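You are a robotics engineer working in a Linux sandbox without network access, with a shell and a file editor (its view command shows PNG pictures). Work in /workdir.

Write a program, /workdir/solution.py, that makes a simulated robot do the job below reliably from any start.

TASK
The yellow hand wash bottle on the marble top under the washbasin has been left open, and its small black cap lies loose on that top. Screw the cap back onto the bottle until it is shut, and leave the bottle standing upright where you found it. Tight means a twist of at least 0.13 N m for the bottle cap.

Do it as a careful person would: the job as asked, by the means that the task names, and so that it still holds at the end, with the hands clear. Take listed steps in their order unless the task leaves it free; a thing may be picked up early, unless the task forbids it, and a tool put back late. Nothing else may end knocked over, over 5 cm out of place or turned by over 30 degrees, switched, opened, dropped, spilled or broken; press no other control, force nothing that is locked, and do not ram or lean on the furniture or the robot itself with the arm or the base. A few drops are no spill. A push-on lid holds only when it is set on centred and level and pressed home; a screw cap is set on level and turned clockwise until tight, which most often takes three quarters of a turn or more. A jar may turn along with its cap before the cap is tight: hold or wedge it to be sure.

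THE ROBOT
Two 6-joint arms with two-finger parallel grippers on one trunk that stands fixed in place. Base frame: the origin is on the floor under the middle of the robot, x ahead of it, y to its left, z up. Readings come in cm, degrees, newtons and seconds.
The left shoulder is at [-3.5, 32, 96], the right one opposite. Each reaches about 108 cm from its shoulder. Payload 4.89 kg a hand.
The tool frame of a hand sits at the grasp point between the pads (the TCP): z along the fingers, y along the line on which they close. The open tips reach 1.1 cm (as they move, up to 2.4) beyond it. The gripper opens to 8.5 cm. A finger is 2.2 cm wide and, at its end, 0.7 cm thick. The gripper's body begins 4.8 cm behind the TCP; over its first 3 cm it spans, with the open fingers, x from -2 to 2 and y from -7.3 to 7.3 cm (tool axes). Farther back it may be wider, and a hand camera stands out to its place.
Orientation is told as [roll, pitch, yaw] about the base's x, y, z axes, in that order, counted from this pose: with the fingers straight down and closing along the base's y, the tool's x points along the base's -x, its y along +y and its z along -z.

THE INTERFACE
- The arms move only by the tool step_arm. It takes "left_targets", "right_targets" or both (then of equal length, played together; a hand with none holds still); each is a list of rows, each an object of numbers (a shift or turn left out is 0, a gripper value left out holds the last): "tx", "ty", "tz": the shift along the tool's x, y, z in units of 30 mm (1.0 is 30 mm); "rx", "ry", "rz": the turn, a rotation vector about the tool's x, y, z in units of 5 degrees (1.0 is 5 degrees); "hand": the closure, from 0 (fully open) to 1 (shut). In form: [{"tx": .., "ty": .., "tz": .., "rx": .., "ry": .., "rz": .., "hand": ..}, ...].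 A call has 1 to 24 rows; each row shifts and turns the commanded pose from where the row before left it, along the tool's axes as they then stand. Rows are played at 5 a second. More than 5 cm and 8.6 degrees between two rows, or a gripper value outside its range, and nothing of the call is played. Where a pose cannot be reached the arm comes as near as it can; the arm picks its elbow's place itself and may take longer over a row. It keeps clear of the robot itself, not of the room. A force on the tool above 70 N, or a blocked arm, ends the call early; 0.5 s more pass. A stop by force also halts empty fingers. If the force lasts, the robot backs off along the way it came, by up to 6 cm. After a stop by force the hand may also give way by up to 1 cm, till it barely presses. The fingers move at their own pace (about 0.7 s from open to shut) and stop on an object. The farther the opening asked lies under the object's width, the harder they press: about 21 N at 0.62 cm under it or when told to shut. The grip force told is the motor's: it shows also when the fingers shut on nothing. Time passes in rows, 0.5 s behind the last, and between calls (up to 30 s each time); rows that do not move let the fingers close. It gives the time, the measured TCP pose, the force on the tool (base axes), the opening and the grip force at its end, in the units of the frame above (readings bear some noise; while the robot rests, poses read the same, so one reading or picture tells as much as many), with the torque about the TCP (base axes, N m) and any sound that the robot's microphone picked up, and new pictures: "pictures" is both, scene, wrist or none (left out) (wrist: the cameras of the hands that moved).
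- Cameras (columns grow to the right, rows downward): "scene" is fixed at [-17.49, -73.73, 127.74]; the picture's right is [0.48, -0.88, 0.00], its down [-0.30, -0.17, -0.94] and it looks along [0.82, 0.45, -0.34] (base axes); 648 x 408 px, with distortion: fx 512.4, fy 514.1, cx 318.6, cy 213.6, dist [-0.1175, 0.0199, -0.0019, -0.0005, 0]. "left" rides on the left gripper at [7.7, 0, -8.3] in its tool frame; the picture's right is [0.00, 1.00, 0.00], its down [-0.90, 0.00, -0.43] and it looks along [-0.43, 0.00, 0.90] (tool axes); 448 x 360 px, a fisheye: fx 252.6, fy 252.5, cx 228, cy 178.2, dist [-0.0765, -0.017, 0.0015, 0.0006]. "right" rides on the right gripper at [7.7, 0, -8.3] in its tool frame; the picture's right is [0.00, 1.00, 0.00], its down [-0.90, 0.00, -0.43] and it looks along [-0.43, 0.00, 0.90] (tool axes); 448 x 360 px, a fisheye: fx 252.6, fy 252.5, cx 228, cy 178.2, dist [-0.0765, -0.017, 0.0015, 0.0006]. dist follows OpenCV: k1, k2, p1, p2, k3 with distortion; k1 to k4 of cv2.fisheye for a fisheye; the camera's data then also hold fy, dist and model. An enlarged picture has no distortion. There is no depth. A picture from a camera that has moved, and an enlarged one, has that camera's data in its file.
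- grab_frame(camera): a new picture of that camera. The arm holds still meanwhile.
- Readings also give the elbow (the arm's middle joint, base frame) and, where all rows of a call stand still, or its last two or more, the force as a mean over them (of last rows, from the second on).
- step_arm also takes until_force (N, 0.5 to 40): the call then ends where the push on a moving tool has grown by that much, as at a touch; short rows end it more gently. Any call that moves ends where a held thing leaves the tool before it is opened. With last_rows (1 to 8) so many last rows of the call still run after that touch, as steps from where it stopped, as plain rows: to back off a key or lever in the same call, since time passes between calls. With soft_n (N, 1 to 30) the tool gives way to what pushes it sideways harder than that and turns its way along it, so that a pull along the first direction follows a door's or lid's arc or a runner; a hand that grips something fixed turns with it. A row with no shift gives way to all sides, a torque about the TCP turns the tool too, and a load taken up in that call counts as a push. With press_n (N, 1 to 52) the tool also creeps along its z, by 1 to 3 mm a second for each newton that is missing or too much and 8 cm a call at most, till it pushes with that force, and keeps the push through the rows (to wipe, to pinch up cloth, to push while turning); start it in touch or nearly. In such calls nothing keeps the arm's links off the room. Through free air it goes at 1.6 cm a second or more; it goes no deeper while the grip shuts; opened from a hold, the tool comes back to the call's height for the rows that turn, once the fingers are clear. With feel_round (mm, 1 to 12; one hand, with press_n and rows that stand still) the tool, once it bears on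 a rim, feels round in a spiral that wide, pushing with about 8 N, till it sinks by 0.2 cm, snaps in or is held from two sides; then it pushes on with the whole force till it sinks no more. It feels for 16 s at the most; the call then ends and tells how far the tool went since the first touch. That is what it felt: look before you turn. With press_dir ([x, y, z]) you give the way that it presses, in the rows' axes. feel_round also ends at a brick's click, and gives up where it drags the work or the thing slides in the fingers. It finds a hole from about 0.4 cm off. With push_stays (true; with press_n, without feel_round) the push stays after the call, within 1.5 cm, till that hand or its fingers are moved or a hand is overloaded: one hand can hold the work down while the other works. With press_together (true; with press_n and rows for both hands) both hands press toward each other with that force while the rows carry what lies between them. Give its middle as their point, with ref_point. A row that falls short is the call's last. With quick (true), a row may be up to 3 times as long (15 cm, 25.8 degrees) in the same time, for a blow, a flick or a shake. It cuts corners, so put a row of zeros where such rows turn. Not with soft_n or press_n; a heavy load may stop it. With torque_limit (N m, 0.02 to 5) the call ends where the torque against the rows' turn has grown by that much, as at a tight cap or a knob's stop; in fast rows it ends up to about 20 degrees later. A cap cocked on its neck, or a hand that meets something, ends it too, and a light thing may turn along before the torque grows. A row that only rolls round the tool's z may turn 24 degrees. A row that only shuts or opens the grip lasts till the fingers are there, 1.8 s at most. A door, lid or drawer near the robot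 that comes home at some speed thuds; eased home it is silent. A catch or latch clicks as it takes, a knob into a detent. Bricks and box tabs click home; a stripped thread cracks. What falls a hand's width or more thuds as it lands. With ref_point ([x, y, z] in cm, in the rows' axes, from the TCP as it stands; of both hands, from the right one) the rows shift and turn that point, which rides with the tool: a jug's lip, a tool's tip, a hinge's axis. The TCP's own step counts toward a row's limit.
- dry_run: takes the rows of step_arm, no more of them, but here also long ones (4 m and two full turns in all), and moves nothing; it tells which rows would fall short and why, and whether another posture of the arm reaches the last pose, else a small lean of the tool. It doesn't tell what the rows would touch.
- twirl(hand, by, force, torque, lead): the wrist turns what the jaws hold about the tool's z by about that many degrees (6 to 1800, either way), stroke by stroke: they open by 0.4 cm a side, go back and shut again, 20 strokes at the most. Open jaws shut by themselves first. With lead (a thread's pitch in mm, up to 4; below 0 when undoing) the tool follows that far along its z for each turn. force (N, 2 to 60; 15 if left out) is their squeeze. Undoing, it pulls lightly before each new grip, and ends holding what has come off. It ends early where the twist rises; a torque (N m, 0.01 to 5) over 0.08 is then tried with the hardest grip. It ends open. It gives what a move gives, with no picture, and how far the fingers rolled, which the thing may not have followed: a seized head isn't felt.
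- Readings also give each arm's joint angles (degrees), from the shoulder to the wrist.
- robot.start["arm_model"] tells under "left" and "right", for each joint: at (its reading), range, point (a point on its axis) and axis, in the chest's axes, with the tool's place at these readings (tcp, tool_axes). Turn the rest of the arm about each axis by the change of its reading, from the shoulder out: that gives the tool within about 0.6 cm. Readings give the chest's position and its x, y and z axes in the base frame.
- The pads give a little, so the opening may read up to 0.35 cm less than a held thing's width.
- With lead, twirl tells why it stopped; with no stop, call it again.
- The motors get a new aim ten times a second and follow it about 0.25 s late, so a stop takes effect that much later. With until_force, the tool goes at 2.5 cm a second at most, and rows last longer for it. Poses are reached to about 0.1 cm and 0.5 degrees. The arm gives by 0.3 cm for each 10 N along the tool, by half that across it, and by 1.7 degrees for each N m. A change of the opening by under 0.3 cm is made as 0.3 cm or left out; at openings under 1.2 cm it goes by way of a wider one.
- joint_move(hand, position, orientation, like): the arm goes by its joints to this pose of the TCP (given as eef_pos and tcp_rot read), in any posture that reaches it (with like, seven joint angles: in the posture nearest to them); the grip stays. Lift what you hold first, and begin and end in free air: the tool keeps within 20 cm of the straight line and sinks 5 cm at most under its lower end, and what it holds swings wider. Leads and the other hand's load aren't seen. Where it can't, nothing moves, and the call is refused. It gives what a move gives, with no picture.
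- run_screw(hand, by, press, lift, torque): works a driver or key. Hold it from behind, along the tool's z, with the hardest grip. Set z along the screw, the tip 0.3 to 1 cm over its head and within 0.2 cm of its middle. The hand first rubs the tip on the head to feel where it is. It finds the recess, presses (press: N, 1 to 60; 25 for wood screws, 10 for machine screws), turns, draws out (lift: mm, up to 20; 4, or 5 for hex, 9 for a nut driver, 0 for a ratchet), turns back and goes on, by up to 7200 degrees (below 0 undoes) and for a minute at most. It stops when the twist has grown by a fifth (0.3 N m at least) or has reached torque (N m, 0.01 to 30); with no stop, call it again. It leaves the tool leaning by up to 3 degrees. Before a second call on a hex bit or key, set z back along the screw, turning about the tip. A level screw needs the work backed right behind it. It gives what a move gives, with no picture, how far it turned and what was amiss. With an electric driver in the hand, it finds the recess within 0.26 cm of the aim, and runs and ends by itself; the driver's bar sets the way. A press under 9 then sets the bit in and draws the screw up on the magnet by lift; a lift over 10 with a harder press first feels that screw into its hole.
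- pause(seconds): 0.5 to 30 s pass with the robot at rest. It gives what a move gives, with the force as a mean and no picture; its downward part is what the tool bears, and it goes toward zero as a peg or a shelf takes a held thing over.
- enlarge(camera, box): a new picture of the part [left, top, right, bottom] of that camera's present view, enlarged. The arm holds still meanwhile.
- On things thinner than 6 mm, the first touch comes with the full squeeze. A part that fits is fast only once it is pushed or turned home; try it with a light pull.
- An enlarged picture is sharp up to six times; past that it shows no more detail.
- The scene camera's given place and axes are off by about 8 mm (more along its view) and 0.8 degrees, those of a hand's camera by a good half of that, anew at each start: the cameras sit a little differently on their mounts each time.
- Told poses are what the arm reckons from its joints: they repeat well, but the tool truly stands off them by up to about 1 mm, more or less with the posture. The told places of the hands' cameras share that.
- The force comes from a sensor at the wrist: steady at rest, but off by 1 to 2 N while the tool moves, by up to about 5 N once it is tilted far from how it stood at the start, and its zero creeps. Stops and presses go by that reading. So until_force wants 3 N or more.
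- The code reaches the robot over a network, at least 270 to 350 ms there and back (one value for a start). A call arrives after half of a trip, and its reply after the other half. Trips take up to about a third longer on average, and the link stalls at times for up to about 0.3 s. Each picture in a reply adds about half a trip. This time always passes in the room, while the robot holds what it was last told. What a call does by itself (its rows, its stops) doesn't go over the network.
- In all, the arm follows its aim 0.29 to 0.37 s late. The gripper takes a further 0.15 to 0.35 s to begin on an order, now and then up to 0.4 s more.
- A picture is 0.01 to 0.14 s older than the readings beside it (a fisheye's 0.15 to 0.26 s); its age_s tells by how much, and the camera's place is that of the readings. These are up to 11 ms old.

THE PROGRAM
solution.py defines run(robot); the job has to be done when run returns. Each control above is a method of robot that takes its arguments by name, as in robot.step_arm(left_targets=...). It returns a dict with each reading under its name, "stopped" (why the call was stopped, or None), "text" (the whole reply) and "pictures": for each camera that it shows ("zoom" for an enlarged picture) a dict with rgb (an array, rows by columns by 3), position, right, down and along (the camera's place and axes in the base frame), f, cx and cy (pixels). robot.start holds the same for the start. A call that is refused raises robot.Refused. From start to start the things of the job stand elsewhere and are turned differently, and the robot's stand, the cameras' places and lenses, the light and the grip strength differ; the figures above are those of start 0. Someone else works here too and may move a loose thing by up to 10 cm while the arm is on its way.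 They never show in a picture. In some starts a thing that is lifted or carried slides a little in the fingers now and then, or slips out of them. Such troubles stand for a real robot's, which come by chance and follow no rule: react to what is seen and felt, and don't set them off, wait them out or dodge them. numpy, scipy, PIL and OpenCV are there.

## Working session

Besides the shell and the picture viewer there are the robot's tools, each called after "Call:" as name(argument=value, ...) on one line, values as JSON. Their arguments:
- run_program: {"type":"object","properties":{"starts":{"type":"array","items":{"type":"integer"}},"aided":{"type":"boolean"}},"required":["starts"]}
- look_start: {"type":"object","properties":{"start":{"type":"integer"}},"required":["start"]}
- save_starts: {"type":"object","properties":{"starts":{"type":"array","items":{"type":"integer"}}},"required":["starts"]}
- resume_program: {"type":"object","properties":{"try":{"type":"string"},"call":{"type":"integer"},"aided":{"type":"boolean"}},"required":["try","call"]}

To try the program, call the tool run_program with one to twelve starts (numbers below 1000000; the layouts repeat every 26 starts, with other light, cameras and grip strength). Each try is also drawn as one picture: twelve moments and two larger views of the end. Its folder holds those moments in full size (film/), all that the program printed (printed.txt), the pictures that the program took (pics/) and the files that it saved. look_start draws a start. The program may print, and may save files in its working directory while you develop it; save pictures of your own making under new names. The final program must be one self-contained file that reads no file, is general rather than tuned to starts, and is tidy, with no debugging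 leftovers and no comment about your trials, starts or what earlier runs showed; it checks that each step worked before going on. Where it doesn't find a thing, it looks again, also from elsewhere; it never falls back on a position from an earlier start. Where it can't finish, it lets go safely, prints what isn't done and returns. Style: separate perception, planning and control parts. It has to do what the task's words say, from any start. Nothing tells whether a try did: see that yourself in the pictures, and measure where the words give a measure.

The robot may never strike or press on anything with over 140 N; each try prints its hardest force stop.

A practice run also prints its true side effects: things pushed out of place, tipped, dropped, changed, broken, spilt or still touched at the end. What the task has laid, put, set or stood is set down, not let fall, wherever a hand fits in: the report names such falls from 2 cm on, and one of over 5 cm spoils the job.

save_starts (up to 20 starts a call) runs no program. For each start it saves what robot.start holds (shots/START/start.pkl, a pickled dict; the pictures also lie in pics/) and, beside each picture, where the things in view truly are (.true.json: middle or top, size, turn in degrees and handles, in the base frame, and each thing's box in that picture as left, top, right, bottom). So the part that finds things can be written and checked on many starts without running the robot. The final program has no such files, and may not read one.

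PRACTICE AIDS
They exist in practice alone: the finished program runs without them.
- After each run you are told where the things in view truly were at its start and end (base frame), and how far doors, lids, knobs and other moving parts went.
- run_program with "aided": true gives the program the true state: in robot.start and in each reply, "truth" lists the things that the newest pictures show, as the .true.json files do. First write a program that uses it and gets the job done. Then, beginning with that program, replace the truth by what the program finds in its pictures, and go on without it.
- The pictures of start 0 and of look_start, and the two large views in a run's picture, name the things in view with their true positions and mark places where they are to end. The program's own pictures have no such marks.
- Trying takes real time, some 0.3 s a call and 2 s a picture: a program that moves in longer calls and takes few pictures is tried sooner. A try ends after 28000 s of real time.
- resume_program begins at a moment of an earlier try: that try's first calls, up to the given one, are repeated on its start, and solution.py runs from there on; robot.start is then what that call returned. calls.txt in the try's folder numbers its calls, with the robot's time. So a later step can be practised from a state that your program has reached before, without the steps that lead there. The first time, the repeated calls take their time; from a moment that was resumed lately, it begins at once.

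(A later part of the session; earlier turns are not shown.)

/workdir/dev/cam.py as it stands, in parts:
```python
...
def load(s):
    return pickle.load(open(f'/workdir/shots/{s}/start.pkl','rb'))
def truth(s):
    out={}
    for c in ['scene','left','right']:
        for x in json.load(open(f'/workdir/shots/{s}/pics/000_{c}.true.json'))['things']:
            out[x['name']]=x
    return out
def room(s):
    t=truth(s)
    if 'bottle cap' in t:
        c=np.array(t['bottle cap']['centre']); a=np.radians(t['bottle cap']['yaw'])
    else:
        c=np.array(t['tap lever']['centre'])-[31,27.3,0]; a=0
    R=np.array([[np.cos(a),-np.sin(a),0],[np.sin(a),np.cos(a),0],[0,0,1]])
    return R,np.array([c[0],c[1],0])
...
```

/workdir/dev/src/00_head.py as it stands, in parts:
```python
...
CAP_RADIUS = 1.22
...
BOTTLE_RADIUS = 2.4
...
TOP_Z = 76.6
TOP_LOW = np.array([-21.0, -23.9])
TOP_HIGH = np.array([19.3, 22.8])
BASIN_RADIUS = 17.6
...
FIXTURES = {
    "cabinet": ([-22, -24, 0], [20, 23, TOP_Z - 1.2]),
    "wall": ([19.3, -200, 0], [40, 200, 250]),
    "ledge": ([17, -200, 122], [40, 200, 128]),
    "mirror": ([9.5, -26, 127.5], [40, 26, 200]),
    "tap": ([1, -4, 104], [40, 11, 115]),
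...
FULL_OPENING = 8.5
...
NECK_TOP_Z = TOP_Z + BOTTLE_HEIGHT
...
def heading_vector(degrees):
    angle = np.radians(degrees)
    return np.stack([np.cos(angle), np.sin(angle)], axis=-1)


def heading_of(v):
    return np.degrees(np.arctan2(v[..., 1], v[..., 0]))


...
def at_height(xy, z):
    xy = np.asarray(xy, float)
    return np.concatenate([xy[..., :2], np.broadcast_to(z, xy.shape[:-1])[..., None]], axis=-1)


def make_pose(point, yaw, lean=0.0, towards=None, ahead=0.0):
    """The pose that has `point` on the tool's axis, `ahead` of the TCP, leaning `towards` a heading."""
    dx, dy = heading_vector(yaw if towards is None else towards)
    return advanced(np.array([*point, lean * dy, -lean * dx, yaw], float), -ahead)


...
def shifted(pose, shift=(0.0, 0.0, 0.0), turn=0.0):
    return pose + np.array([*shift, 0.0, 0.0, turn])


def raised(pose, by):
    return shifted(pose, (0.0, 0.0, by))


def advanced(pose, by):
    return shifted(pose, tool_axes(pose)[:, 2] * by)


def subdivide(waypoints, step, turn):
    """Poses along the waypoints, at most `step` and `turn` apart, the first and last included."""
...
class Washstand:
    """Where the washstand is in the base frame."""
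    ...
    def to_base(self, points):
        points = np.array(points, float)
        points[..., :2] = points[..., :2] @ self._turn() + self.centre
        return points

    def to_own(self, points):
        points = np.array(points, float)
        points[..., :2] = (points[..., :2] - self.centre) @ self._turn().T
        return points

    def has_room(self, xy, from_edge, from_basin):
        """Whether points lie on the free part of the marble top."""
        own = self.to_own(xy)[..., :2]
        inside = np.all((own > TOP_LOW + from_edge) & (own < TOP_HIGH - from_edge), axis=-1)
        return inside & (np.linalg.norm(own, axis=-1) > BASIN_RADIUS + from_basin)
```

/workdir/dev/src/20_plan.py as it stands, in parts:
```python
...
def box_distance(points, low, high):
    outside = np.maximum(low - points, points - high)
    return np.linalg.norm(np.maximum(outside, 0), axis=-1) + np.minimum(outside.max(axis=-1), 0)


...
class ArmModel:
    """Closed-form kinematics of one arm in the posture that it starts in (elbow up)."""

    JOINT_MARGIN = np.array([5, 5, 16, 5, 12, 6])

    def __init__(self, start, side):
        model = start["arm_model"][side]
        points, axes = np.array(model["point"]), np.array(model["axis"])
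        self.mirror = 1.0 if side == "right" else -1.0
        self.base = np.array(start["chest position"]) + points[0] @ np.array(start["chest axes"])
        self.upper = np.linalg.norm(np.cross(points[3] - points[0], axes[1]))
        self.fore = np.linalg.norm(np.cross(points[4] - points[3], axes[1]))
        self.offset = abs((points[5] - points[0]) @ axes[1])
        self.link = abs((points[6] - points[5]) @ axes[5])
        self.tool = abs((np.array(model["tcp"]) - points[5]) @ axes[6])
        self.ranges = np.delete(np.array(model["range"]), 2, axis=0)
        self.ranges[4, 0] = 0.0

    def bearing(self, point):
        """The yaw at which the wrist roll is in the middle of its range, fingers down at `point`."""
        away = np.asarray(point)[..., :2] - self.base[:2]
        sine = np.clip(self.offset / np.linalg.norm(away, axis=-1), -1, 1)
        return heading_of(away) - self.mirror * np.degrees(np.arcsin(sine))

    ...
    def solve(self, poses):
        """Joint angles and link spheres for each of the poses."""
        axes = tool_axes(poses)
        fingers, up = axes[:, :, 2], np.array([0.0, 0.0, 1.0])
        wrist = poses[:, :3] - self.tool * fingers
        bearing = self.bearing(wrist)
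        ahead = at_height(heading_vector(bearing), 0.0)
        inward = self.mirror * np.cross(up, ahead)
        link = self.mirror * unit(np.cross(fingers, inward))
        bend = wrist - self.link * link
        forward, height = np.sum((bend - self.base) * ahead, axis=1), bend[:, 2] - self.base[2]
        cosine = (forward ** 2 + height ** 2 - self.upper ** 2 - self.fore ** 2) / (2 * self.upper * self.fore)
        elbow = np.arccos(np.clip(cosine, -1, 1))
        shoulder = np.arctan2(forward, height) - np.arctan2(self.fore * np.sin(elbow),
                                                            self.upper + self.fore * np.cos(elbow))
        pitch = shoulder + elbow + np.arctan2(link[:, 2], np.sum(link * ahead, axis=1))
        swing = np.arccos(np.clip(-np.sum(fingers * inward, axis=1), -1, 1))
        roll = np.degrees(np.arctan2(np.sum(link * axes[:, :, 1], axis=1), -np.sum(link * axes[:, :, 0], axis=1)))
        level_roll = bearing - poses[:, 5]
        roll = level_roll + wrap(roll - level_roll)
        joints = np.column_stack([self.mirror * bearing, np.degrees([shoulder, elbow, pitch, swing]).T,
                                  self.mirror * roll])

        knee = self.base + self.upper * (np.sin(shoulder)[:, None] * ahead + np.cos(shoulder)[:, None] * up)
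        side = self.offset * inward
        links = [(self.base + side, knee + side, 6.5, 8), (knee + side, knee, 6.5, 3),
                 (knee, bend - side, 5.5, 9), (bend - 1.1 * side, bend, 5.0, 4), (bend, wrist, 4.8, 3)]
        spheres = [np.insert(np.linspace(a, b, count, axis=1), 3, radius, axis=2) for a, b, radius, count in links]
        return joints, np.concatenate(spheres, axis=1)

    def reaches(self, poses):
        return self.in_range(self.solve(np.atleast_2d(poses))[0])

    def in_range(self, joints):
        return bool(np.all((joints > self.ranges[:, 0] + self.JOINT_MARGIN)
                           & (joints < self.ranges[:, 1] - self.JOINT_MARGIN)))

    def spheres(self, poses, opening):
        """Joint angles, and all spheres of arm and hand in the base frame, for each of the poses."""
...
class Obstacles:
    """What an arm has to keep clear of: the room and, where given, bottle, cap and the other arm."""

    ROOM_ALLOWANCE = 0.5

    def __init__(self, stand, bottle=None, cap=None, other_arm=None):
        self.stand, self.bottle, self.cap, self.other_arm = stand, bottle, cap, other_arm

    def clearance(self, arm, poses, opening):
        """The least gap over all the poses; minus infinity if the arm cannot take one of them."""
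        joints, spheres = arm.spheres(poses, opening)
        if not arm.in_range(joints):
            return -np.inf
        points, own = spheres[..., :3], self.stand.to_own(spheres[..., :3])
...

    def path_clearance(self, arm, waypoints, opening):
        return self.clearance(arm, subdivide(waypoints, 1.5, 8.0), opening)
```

```bash
cd /workdir
python3 - <<'E'
s=open('/workdir/dev/src/20_plan.py').read()
s=s.replace("swing = np.arccos(np.clip(-np.sum(fingers * inward, axis=1), -1, 1))","swing = np.arccos(np.clip(np.sum(fingers * inward, axis=1), -1, 1))")
s=s.replace("        self.ranges[4, 0] = 0.0\n","        self.ranges[4, 0] = 10.0\n")
s=s.replace("JOINT_MARGIN = np.array([5, 5, 16, 5, 12, 6])","JOINT_MARGIN = np.array([5, 5, 16, 5, 10, 6])")
s=s.replace("    ROOM_ALLOWANCE = 0.5\n\n","")
open('/workdir/dev/src/20_plan.py','w').write(s)
E
cat > dev/src/21_plan.py <<'E'
PINCH_OPENING = 3.8                   # round the cap or the neck
HOLD_OPENING = 6.4                    # round the bottle's body
CAP_GRIP_Z = TOP_Z + 2.57             # TCP heights: holding the cap as it lies on the top,
CAP_LOOK_Z = TOP_Z + 4.6              # looking at it from close by,
NECK_LOOK_Z = NECK_TOP_Z + 3.7        # and hovering over the neck
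CARRY_LIFT = 0.6


def best_of(candidates, least):
    """The candidate of the highest merit among the (gap, cost, candidate) whose gap is enough."""
    fitting = [(min(gap, 2.0) - cost, item) for gap, cost, item in candidates if gap >= least]
    return max(fitting, key=lambda entry: entry[0])[1] if fitting else None


def plan_route(arm, obstacles, start, goal, opening):
    """Waypoints from start to goal that keep clear of the obstacles, or None."""
    def detours():
        yield []
        for height in (max(start[2], goal[2]), 100.0, 106.0, 113.0):
            over_start, over_goal = raised(start, height - start[2]), raised(goal, height - goal[2])
            yield from ([over_start], [over_goal], [over_start, over_goal])
        for back in (5.0, 10.0, 16.0):
            out, into = advanced(start, -back), advanced(goal, -back)
            yield from ([out], [into], [raised(into, back)], [raised(out, back)], [out, into])
        sampler = np.random.default_rng(0)
        for _ in range(120):
            via = start + sampler.uniform(0.1, 0.9) * (goal - start)
            via[:3] += sampler.uniform([-18, -18, -4], [18, 18, 20])
            via[3:5] *= sampler.uniform(0.3, 1.0)
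            yield [advanced(start, -sampler.uniform(0, 5)), via]

    wanted = min(2.0, obstacles.clearance(arm, np.array([start, goal]), opening) - 0.15)
    if not np.isfinite(wanted):
        wanted = 2.0
    tried = []
    for detour in detours():
        gap = obstacles.path_clearance(arm, [start, *detour, goal], opening, from_outside=True)
        if gap >= wanted:
            return [*detour, goal]
        tried.append((gap, 0.0, [*detour, goal]))
    return best_of(tried, 0.4)


def plan_parking(arm, obstacles):
    """A pose on the arm's own side where it is out of the other arm's way."""
    candidates = []
    for outward in (0.0, 15.0, 30.0, -15.0):
        point = at_height(arm.base[:2] + 40.0 * heading_vector(-arm.mirror * outward), 113.0)
        pose = make_pose(point, 0.0)
        candidates.append((obstacles.clearance(arm, pose, FULL_OPENING) - 3.0, abs(outward) / 100, pose))
    return best_of(candidates, -2.0)


def plan_cap_grip(arm, obstacles, cap):
    """The yaw for taking the cap from above, and the free range of yaws round it; or None."""
    yaws = arm.bearing(cap) + np.arange(-150.0, 151.0, 7.5)
    gaps = np.array([obstacles.path_clearance(
        arm, [make_pose([*cap, NECK_LOOK_Z], yaw), make_pose([*cap, CAP_GRIP_Z - 0.3], yaw)], PINCH_OPENING)
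        for yaw in yaws])
    if gaps.max() < 0.3:
        return None
    stretches, _ = ndimage.label(gaps >= min(0.6, gaps.max()))
    roomy = ndimage.uniform_filter1d(np.clip(gaps, -1.0, 1.2), 5) - 0.001 * np.abs(yaws - yaws.mean())
    best = np.argmax(np.where(stretches > 0, roomy, -np.inf))
    free = yaws[stretches == stretches[best]]
    return yaws[best], max(free[0], yaws[best] - 45.0), min(free[-1], yaws[best] + 45.0)


def screwing_poses(arm, spot, heights):
    yaws = arm.bearing(spot) + np.linspace(-160.0, 160.0, 11)
    return np.array([make_pose([*spot, z], yaw) for z in heights for yaw in yaws])


def can_screw_at(arm, stand, spot):
    poses = screwing_poses(arm, spot, (NECK_TOP_Z + 1.3, NECK_LOOK_Z + 0.5))
    return Obstacles(stand).clearance(arm, poses, PINCH_OPENING) >= 1.0


def plan_hold(holder, capper, stand, spot):
    """The pose in which the holder grips the bottle's body from the side, under the capper; or None."""
    swept = capper.spheres(screwing_poses(capper, spot, [NECK_TOP_Z + 1.3]), PINCH_OPENING)[1]
    obstacles = Obstacles(stand, other_arm=np.unique(swept.reshape(-1, 4).round(1), axis=0))
    candidates = []
    for yaw in holder.bearing(spot) + np.arange(-75.0, 76.0, 5.0):
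        for lean in (70.0, 62.0):
            grip = make_pose([*spot, TOP_Z + 8.4], yaw, lean, ahead=1.2)
            path = np.array([advanced(grip, -back) for back in (0.0, 3.0, 7.0)])
            if Obstacles(stand).clearance(holder, path, HOLD_OPENING) >= 0.5:
                cost = abs(yaw - holder.bearing(spot)) / 150 + (70.0 - lean) / 50
                candidates.append((obstacles.clearance(holder, path, HOLD_OPENING), cost, grip))
    return best_of(candidates, 0.5)


def eased_spot(stand, xy, from_basin=0.5, from_wall=0.8):
    """The nearest place where the bottle keeps these gaps to the basin and the wall."""
    own = stand.to_own(xy)
    own *= np.maximum(1.0, (BASIN_RADIUS + BOTTLE_RADIUS + from_basin) / np.linalg.norm(own, axis=-1, keepdims=True))
    own[..., 0] = np.minimum(own[..., 0], TOP_HIGH[0] - BOTTLE_RADIUS - from_wall)
    return stand.to_base(own)


def plan_track(stand, start, goal, cap=None):
    """Places along which the bottle goes, just above the top and round the basin; or None."""
    count = int(np.linalg.norm(goal - start) / 1.5) + 2
    track = np.vstack([start, eased_spot(stand, np.linspace(start, goal, count), 0.9, 1.0), goal])
    if cap is not None and np.linalg.norm(track - cap, axis=1).min() < BOTTLE_RADIUS + CAP_RADIUS + 0.5:
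        return None
    return track


def plan_carry(arm, obstacles, track):
    """The pose in which to take the bottle by its top so as to carry it along the track; or None."""
    candidates = []
    for lean in (0.0, 12.0, 20.0, 28.0, 36.0, 44.0):
        for yaw in arm.bearing(track[0]) + np.arange(-90.0, 91.0, 10.0):
            grip = make_pose([*track[0], NECK_TOP_Z - 0.55], yaw, lean, ahead=1.2)
            along = [shifted(grip, at_height(xy - track[0], CARRY_LIFT)) for xy in track]
            ends = [grip, raised(along[-1], -CARRY_LIFT)]
            poses = np.array(along + [advanced(end, -back) for end in ends for back in (0.0, 2.0, 4.0)])
            cost = lean / 60 + abs(yaw - arm.bearing(track[0])) / 400
            candidates.append((obstacles.clearance(arm, poses, PINCH_OPENING), cost, grip))
    return best_of(candidates, 0.4)


def free_spots(stand, near):
    """Places on the top where the bottle stands safely, the nearest first."""
    grid = np.mgrid[TOP_LOW[0]:TOP_HIGH[0]:0.75, TOP_LOW[1]:TOP_HIGH[1]:0.75].reshape(2, -1).T
    spots = stand.to_base(grid)
    spots = spots[stand.has_room(spots, BOTTLE_RADIUS + 0.1, BOTTLE_RADIUS + 0.7)]
    spots = spots[np.linalg.norm(spots - near, axis=1) < 42.0]
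    spots = spots[np.argsort(np.linalg.norm(spots - near, axis=1))]
    chosen = []
    for spot in spots:
        if all(np.linalg.norm(spot - other) > 1.9 for other in chosen):
            chosen.append(spot)
    return chosen


@dataclass
class WorkPlan:
    """Which hand does what, where the cap is set on and where it is tightened."""
    capper: str
    holder: str
    capping_spot: np.ndarray
    holding_spot: np.ndarray


def plan_holding_spot(holder, capper, stand, bottle):
    """The place nearest to the bottle where both hands can work on it, or None."""
    for spot in [bottle, *free_spots(stand, bottle)]:
        if can_screw_at(capper, stand, spot) and plan_hold(holder, capper, stand, spot) is not None:
            return spot
    return None


def plan_work(arms, stand, bottle, cap):
    """The plan that moves the bottle least, or None."""
    def can_cap_at(arm, spot):
        if not can_screw_at(arm, stand, spot):
            return False
        if spot is not bottle:
            track = plan_track(stand, bottle, spot, cap)
            if track is None or plan_carry(arm, Obstacles(stand, cap=cap), track) is None:
                return False
        return plan_cap_grip(arm, Obstacles(stand, spot), cap) is not None

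    plans = []
    for capper, holder in (("left", "right"), ("right", "left")):
        arm = arms[capper]
        if plan_cap_grip(arm, Obstacles(stand), cap) is None:
            continue
        first = next((spot for spot in [bottle, *free_spots(stand, bottle)] if can_cap_at(arm, spot)), None)
        second = None if first is None else plan_holding_spot(arms[holder], arm, stand, first)
        if second is not None:
            moves = np.linalg.norm([first - bottle, second - first], axis=1)
            plans.append((moves.sum() + 15.0 * np.count_nonzero(moves), WorkPlan(capper, holder, first, second)))
    return min(plans, key=lambda entry: entry[0])[1] if plans else None


E
python3 - <<'E'
s=open('/workdir/dev/src/20_plan.py').read()
s=s.replace('''    def path_clearance(self, arm, waypoints, opening):
        return self.clearance(arm, subdivide(waypoints, 1.5, 8.0), opening)
''','''    def path_clearance(self, arm, waypoints, opening, from_outside=False):
        """The least gap along the waypoints; `from_outside` lets the path begin out of the usual reach."""
        poses = subdivide(waypoints, 1.5, 8.0)
        while from_outside and len(poses) > 1 and not arm.reaches(poses[0]) and \\
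                np.linalg.norm(poses[0, :3] - waypoints[0][:3]) < 6.0:
            poses = poses[1:]
        return self.clearance(arm, poses, opening)
''')
open('/workdir/dev/src/20_plan.py','w').write(s)
E
cat > dev/tplan.py <<'E'
import sys,glob,time; sys.path.insert(0,'dev')
from cam import load,truth,room
exec(''.join(open(f).read() for f in ['dev/src/00_head.py','dev/src/20_plan.py','dev/src/21_plan.py']))
np.set_printoptions(suppress=True,precision=1,linewidth=200)
for s in range(14):
    d=load(s);R,o=room(s);st=Washstand((o+R@[15.56,19.34,0])[:2],heading_of(R[:,0]))
    b=np.array(truth(s)['hand wash bottle']['centre'][:2]);c=o[:2]
    arms={k:ArmModel(d,k) for k in ('left','right')}
    t=time.time();p=plan_work(arms,st,b,c);t=time.time()-t
    if p is None: print(s,'NONE');continue
    A=arms[p.capper];H=arms[p.holder]
    g=plan_hold(H,A,st,p.holding_spot)
    cg=plan_cap_grip(A,Obstacles(st,p.capping_spot),c)
    back=None
    if p.holding_spot is not b:
        back=plan_carry(A,Obstacles(st),plan_track(st,p.holding_spot,eased_spot(st,b)))
    print(s,p.capper,st.to_own(b),st.to_own(p.capping_spot),st.to_own(p.holding_spot),'hold yaw',round(g[5]-st.yaw),'lean',round(np.hypot(*g[3:5])),'cap',np.array(cg)-st.yaw,'back',None if back is None else (round(np.hypot(*back[3:5])),round(back[5]-st.yaw)),'t %.1f'%t)
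E
python3 dev/tplan.py
```

```text
0 right [ 12.6 -19.5] [  3.8 -20.9] [ -7.5 -20.9] hold yaw 2 lean 62 cap [ 22.8 -22.2  67.8] back (20, 46) t 0.8
1 left [  0.7 -19.8] [  0.7 -19.8] [  0.7 -19.8] hold yaw 94 lean 62 cap [-22.6 -67.6  22.4] back None t 0.6
2 right [  1.3 -20.5] [ -3.  -20.9] [ -3.  -20.9] hold yaw 54 lean 70 cap [ 23.2 -21.8  68.2] back (20, 89) t 0.9
3 right [  2.7 -20.4] [  2.7 -20.4] [ -1.5 -20.9] hold yaw 50 lean 70 cap [ 21. -24.  66.] back (0, 96) t 0.9
4 left [ -0.4 -20.7] [ -2.2 -20.9] [ -2.2 -20.9] hold yaw 73 lean 62 cap [-28.6 -73.6  16.4] back (12, -75) t 0.9
5 left [  5.7 -19. ] [  1.5 -20.9] [  1.5 -20.9] hold yaw 67 lean 62 cap [ -3.3 -48.3  41.7] back (20, -55) t 0.8
6 NONE
7 right [ 15.6 -21.4] [  4.5 -20.9] [ -9.8 -20.9] hold yaw -3 lean 70 cap [ 19.9 -25.1  64.9] back (20, 15) t 0.9
8 left [ -1.5 -20.6] [ -1.5 -20.6] [ -1.5 -20.6] hold yaw 75 lean 62 cap [-24.8 -69.8  20.2] back None t 0.5
9 left [  8.1 -20.8] [ -0.8 -20.9] [ -0.8 -20.9] hold yaw 72 lean 62 cap [-28.6 -73.6  16.4] back (28, 66) t 1.1
10 left [  9.4 -18.2] [ -0.8 -20.9] [ -0.8 -20.9] hold yaw 76 lean 62 cap [-26.6 -71.6  18.4] back (28, -23) t 1.0
11 left [ -7.6 -18.7] [ -7.6 -18.7] [ -7.6 -18.7] hold yaw 68 lean 70 cap [-37.6 -45.1 -37.6] back None t 0.6
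12 left [  0.2 -19.9] [  0.2 -19.9] [  0.  -20.9] hold yaw 52 lean 70 cap [ -4.2 -49.2  40.8] back (0, -85) t 1.3
13 left [ 16.3 -21. ] [ -6.  -20.9] [ -6.  -20.9] hold yaw 83 lean 70 cap [-51.8 -74.3  -6.8] back (44, 31) t 1.4
```

```bash
cd /workdir; cat > dev/q.py <<'E'
import sys,glob,time; sys.path.insert(0,'dev')
from cam import load,truth,room
exec(''.join(open(f).read() for f in ['dev/src/00_head.py','dev/src/20_plan.py','dev/src/21_plan.py']))
np.set_printoptions(suppress=True,precision=1,linewidth=200)
def setup(s):
    d=load(s);R,o=room(s);st=Washstand((o+R@[15.56,19.34,0])[:2],heading_of(R[:,0]))
    return st,np.array(truth(s)['hand wash bottle']['centre'][:2]),o[:2],{k:ArmModel(d,k) for k in ('left','right')}
st,b,c,A=setup(6)
print(plan_cap_grip(A['right'],Obstacles(st),c),plan_cap_grip(A['right'],Obstacles(st,b),c),can_screw_at(A['right'],st,b))
print(A['right'].solve(np.array([make_pose([*c,79],-20),make_pose([*c,97],-20)]))[0])
def why(H,C,st,spot,yaws,lean):
    swept = C.spheres(screwing_poses(C, spot, [NECK_TOP_Z + 1.3]), PINCH_OPENING)[1].reshape(-1,4)
    for yaw in yaws:
        g=make_pose([*spot,85],yaw+st.yaw,lean,ahead=1.2)
        path=np.array([advanced(g,-k) for k in (0,3,7)])
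        j,sp=H.spheres(path,6.4);sp=sp.reshape(-1,4)
        D=np.linalg.norm(sp[:,None,:3]-swept[:,:3],axis=-1)-sp[:,3:]-swept[:,3];i,k=np.unravel_index(D.argmin(),D.shape)
        print(yaw,lean,j[0],round(Obstacles(st).clearance(H,path,6.4),2),round(D.min(),1),i%(len(sp)//3),k%(len(sp)//3),len(sp)//3)
why(A['left'],A['right'],st,st.to_base([-12,-20]),range(-30,30,10),70)
st,b,c,A=setup(4)
why(A['right'],A['left'],st,b,range(50,100,10),70);why(A['right'],A['left'],st,b,range(60,100,10),62)
E
python3 dev/q.py
```

```text
None None True
[[-30.7   4.  149.8 153.8  90.  -10.7]
 [-30.7 -22.6 133.6 111.   90.  -10.7]]
-30 70 [ 56.5  69.7  62.5 201.3  72.7  -6.5] 0.24 4.1 34 5 74
-20 70 [ 59.8  69.8  62.4 202.1  85.1  -1.8] 1.25 4.1 38 5 74
-10 70 [ 63.   70.8  60.1 200.7  97.5   2.8] 1.69 0.9 73 47 74
0 70 [ 66.1  72.7  55.5 196.9 109.8   7.5] 1.54 -4.4 73 47 74
10 70 [ 68.9  75.6  48.7 190.6 121.6  12.9] 0.32 -9.7 46 47 74
20 70 [ 71.2  79.5  39.3 181.1 132.7  19.6] -0.24 -6.3 46 47 74
50 70 [ 10.1  53.3 106.4 224.3  52.9 -16. ] 0.31 4.1 34 6 74
60 70 [  7.   53.4 104.1 216.3  41.4 -24.4] 0.84 4.1 38 7 74
70 70 [  4.8  53.1 101.5 203.6  31.4 -36.5] 1.11 4.1 34 5 74
80 70 [  3.5  51.5  99.  183.2  24.  -55. ] -0.0 4.1 38 4 74
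90 70 [  2.9  48.8  95.1 151.9  20.2 -81.5] -0.41 4.1 34 7 74
60 62 [  8.2  47.9 105.8 203.   46.  -30.8] 0.76 2.8 38 7 74
70 62 [  6.1  47.5 103.1 190.2  37.5 -43.8] 1.34 2.8 34 5 74
80 62 [  4.8  46.6  99.8 171.9  31.4 -60.7] 1.5 2.8 34 6 74
90 62 [  4.2  45.6  94.6 148.1  28.3 -81.1] 1.13 2.8 34 7 74
```

```bash
cd /workdir; python3 - <<'E'
s=open('/workdir/dev/src/20_plan.py').read()
s=s.replace("    JOINT_MARGIN = np.array([5, 5, 16, 5, 10, 6])\n\n","")
s=s.replace("""        self.ranges = np.delete(np.array(model["range"]), 2, axis=0)
        self.ranges[4, 0] = 10.0
""","""        self.ranges = np.delete(np.array(model["range"]), 2, axis=0) + [5.0, -5.0]
        self.ranges[2, 0] = 18.0          # neither a stretched elbow
        self.ranges[4] = 20.0, 160.0      # nor a straight wrist
""")
s=s.replace("""        return bool(np.all((joints > self.ranges[:, 0] + self.JOINT_MARGIN)
                           & (joints < self.ranges[:, 1] - self.JOINT_MARGIN)))""","""        return bool(np.all((joints > self.ranges[:, 0]) & (joints < self.ranges[:, 1])))""")
open('/workdir/dev/src/20_plan.py','w').write(s)
E
sed -i '/^st,b,c,A=setup(6)/,$d' dev/q.py; cat >> dev/q.py <<'E'
for s in (4,5,9,12):
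    st,b,c,A=setup(s);arm=A['left']
    poses=screwing_poses(arm,b,(NECK_TOP_Z + 1.3, NECK_LOOK_Z + 0.5))
    j,sp=arm.spheres(poses,3.8);own=st.to_own(sp[...,:3])
    print(s,j[0],j[-1],{k:(round((box_distance(own,*v)-sp[...,3]).min(),1),int((box_distance(own,*v)-sp[...,3]).argmin()%74)) for k,v in FIXTURES.items() if (box_distance(own,*v)-sp[...,3]).min()<4})
E
python3 dev/q.py
```

```text
4 [  24.1   41.5   61.7  103.2   90.  -160. ] [ 24.1  40.6  58.9  99.5  90.  160. ] {'tap': (np.float64(0.9), 66)}
5 [  13.4   48.3   49.5   97.8   90.  -160. ] [ 13.4  47.8  46.2  94.   90.  160. ] {'mirror': (np.float64(0.5), 46), 'tap': (np.float64(-1.2), 66)}
9 [  21.8   54.3   38.6   92.8   90.  -160. ] [ 21.8  54.2  34.5  88.7  90.  160. ] {'wall': (np.float64(1.6), 33), 'mirror': (np.float64(-0.9), 46), 'tap': (np.float64(-1.5), 66)}
12 [   3.7   27.4   84.9  112.2   90.  -160. ] [  3.7  26.   82.4 108.4  90.  160. ] {}
```

```bash
cd /workdir; ls; ls dev dev/src; cat dev/src/00_head.py
```

```text
dev
pics
runs
shots
solution.py
start0
dev:
a.png
b.png
ba.py
c.png
cal4.pkl
cam.py
d.png
dbg.py
e1.py
e2.py
e3.py
e4.py
e5.py
e6.py
e7.py
e8.py
e9.py
fitroom.py
lib0.py
mont.py
q.py
roomdef.py
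sheet.py
src
tplan.py
v1.py
wire.py
wire2.py

dev/src:
00_head.py
20_plan.py
21_plan.py
30_control.py
"""Screw the loose black cap back onto the yellow hand wash bottle.

One hand (the capper) picks the cap up and screws it on from above, the other (the holder)
grips the bottle's body against the twist. Where the bottle stands too close to the wall or
too far away for that, it is carried along the marble top and put back afterwards.

Units are cm, degrees, N and N m. A pose is [x, y, z, lean_x, lean_y, yaw] in the base frame:
the fingers point down, are turned by yaw and are then tilted by the rotation vector lean.
"""
from dataclasses import dataclass

import cv2
import numpy as np
from scipy import ndimage
from scipy.optimize import least_squares
from scipy.spatial.transform import Rotation

# ======================================================================================
# Sizes of things
# ======================================================================================

CAP_RADIUS = 1.22
CAP_HEIGHT = 1.43
CAP_DROP = 0.83           # how far the cap sinks over the neck before its thread bears
THREAD_PITCH = 0.3
BOTTLE_RADIUS = 2.4
BOTTLE_HEIGHT = 16.8
BODY_HEIGHT = 12.7        # of the straight part below the shoulder
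NECK_RADIUS = 1.0

# The washstand, in its own frame: origin under the middle of the basin, x towards the wall.
TOP_Z = 76.6
TOP_LOW = np.array([-21.0, -23.9])
TOP_HIGH = np.array([19.3, 22.8])
BASIN_RADIUS = 17.6
RIM_Z = 91.0
FIXTURES = {
    "cabinet": ([-22, -24, 0], [20, 23, TOP_Z - 1.2]),
    "wall": ([19.3, -200, 0], [40, 200, 250]),
    "ledge": ([17, -200, 122], [40, 200, 128]),
    "mirror": ([9.5, -26, 127.5], [40, 26, 200]),
    "tap": ([1, -4, 104], [40, 11, 115]),
    "towel rail": ([9, -73, 50], [40, -38, 82]),
    "side cabinet": ([-50, -140, 0], [40, -70, 103]),
    "plant": ([-8, 32, 0], [40, 90, 135]),
}

# The robot.
ROBOT_BEAM = ([-12, -53, 60], [15, 53, 81])
FULL_OPENING = 8.5
FINGERS_DOWN = np.diag([-1.0, 1.0, -1.0])
NECK_TOP_Z = TOP_Z + BOTTLE_HEIGHT


class Setback(Exception):
    """A step did not work out; the job may go on after a fresh look."""


# ======================================================================================
# Geometry
# ======================================================================================

def unit(v):
    return v / np.linalg.norm(v, axis=-1, keepdims=True)


def heading_vector(degrees):
    angle = np.radians(degrees)
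    return np.stack([np.cos(angle), np.sin(angle)], axis=-1)


def heading_of(v):
    return np.degrees(np.arctan2(v[..., 1], v[..., 0]))


def wrap(degrees):
    return (degrees + 180.0) % 360.0 - 180.0


def at_height(xy, z):
    xy = np.asarray(xy, float)
    return np.concatenate([xy[..., :2], np.broadcast_to(z, xy.shape[:-1])[..., None]], axis=-1)


def make_pose(point, yaw, lean=0.0, towards=None, ahead=0.0):
    """The pose that has `point` on the tool's axis, `ahead` of the TCP, leaning `towards` a heading."""
    dx, dy = heading_vector(yaw if towards is None else towards)
    return advanced(np.array([*point, lean * dy, -lean * dx, yaw], float), -ahead)


def tool_axes(poses):
    poses = np.asarray(poses, float)
    lean = Rotation.from_rotvec(at_height(poses[..., 3:5], 0.0), degrees=True)
    yaw = Rotation.from_rotvec(poses[..., 5:6] * [0.0, 0.0, 1.0], degrees=True)
    return (lean * yaw).as_matrix() @ FINGERS_DOWN


def pose_from_axes(point, axes, near_yaw):
    swing = np.cross([0.0, 0.0, -1.0], axes[:, 2])
    sine = np.linalg.norm(swing)
    lean = swing * np.degrees(np.arctan2(sine, -axes[2, 2])) / max(sine, 1e-9)
    level = Rotation.from_rotvec(-lean, degrees=True).as_matrix() @ axes
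    return np.array([*point, *lean[:2], near_yaw + wrap(heading_of(-level[:, 0]) - near_yaw)])


def shifted(pose, shift=(0.0, 0.0, 0.0), turn=0.0):
    return pose + np.array([*shift, 0.0, 0.0, turn])


def raised(pose, by):
    return shifted(pose, (0.0, 0.0, by))


def advanced(pose, by):
    return shifted(pose, tool_axes(pose)[:, 2] * by)


def subdivide(waypoints, step, turn):
    """Poses along the waypoints, at most `step` and `turn` apart, the first and last included."""
    poses = [np.asarray(waypoints[0], float)]
    for goal in waypoints[1:]:
        change = goal - poses[-1]
        angle = np.linalg.norm(change[3:5]) + abs(change[5])
        count = int(np.ceil(max(np.linalg.norm(change[:3]) / step, angle / turn, 1e-9)))
        poses.extend(np.linspace(poses[-1], goal, count + 1)[1:])
    return np.array(poses)


def tip_reach(opening):
    """How far the finger tips stand out beyond the TCP."""
    return 2.42 - 1.3 * (opening / FULL_OPENING) ** 2.7


@dataclass
class Washstand:
    """Where the washstand is in the base frame."""
    centre: np.ndarray
    yaw: float

    def _turn(self):
        c, s = heading_vector(self.yaw)
        return np.array([[c, s], [-s, c]])

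    def to_base(self, points):
        points = np.array(points, float)
        points[..., :2] = points[..., :2] @ self._turn() + self.centre
        return points

    def to_own(self, points):
        points = np.array(points, float)
        points[..., :2] = (points[..., :2] - self.centre) @ self._turn().T
        return points

    def has_room(self, xy, from_edge, from_basin):
        """Whether points lie on the free part of the marble top."""
        own = self.to_own(xy)[..., :2]
        inside = np.all((own > TOP_LOW + from_edge) & (own < TOP_HIGH - from_edge), axis=-1)
        return inside & (np.linalg.norm(own, axis=-1) > BASIN_RADIUS + from_basin)
```

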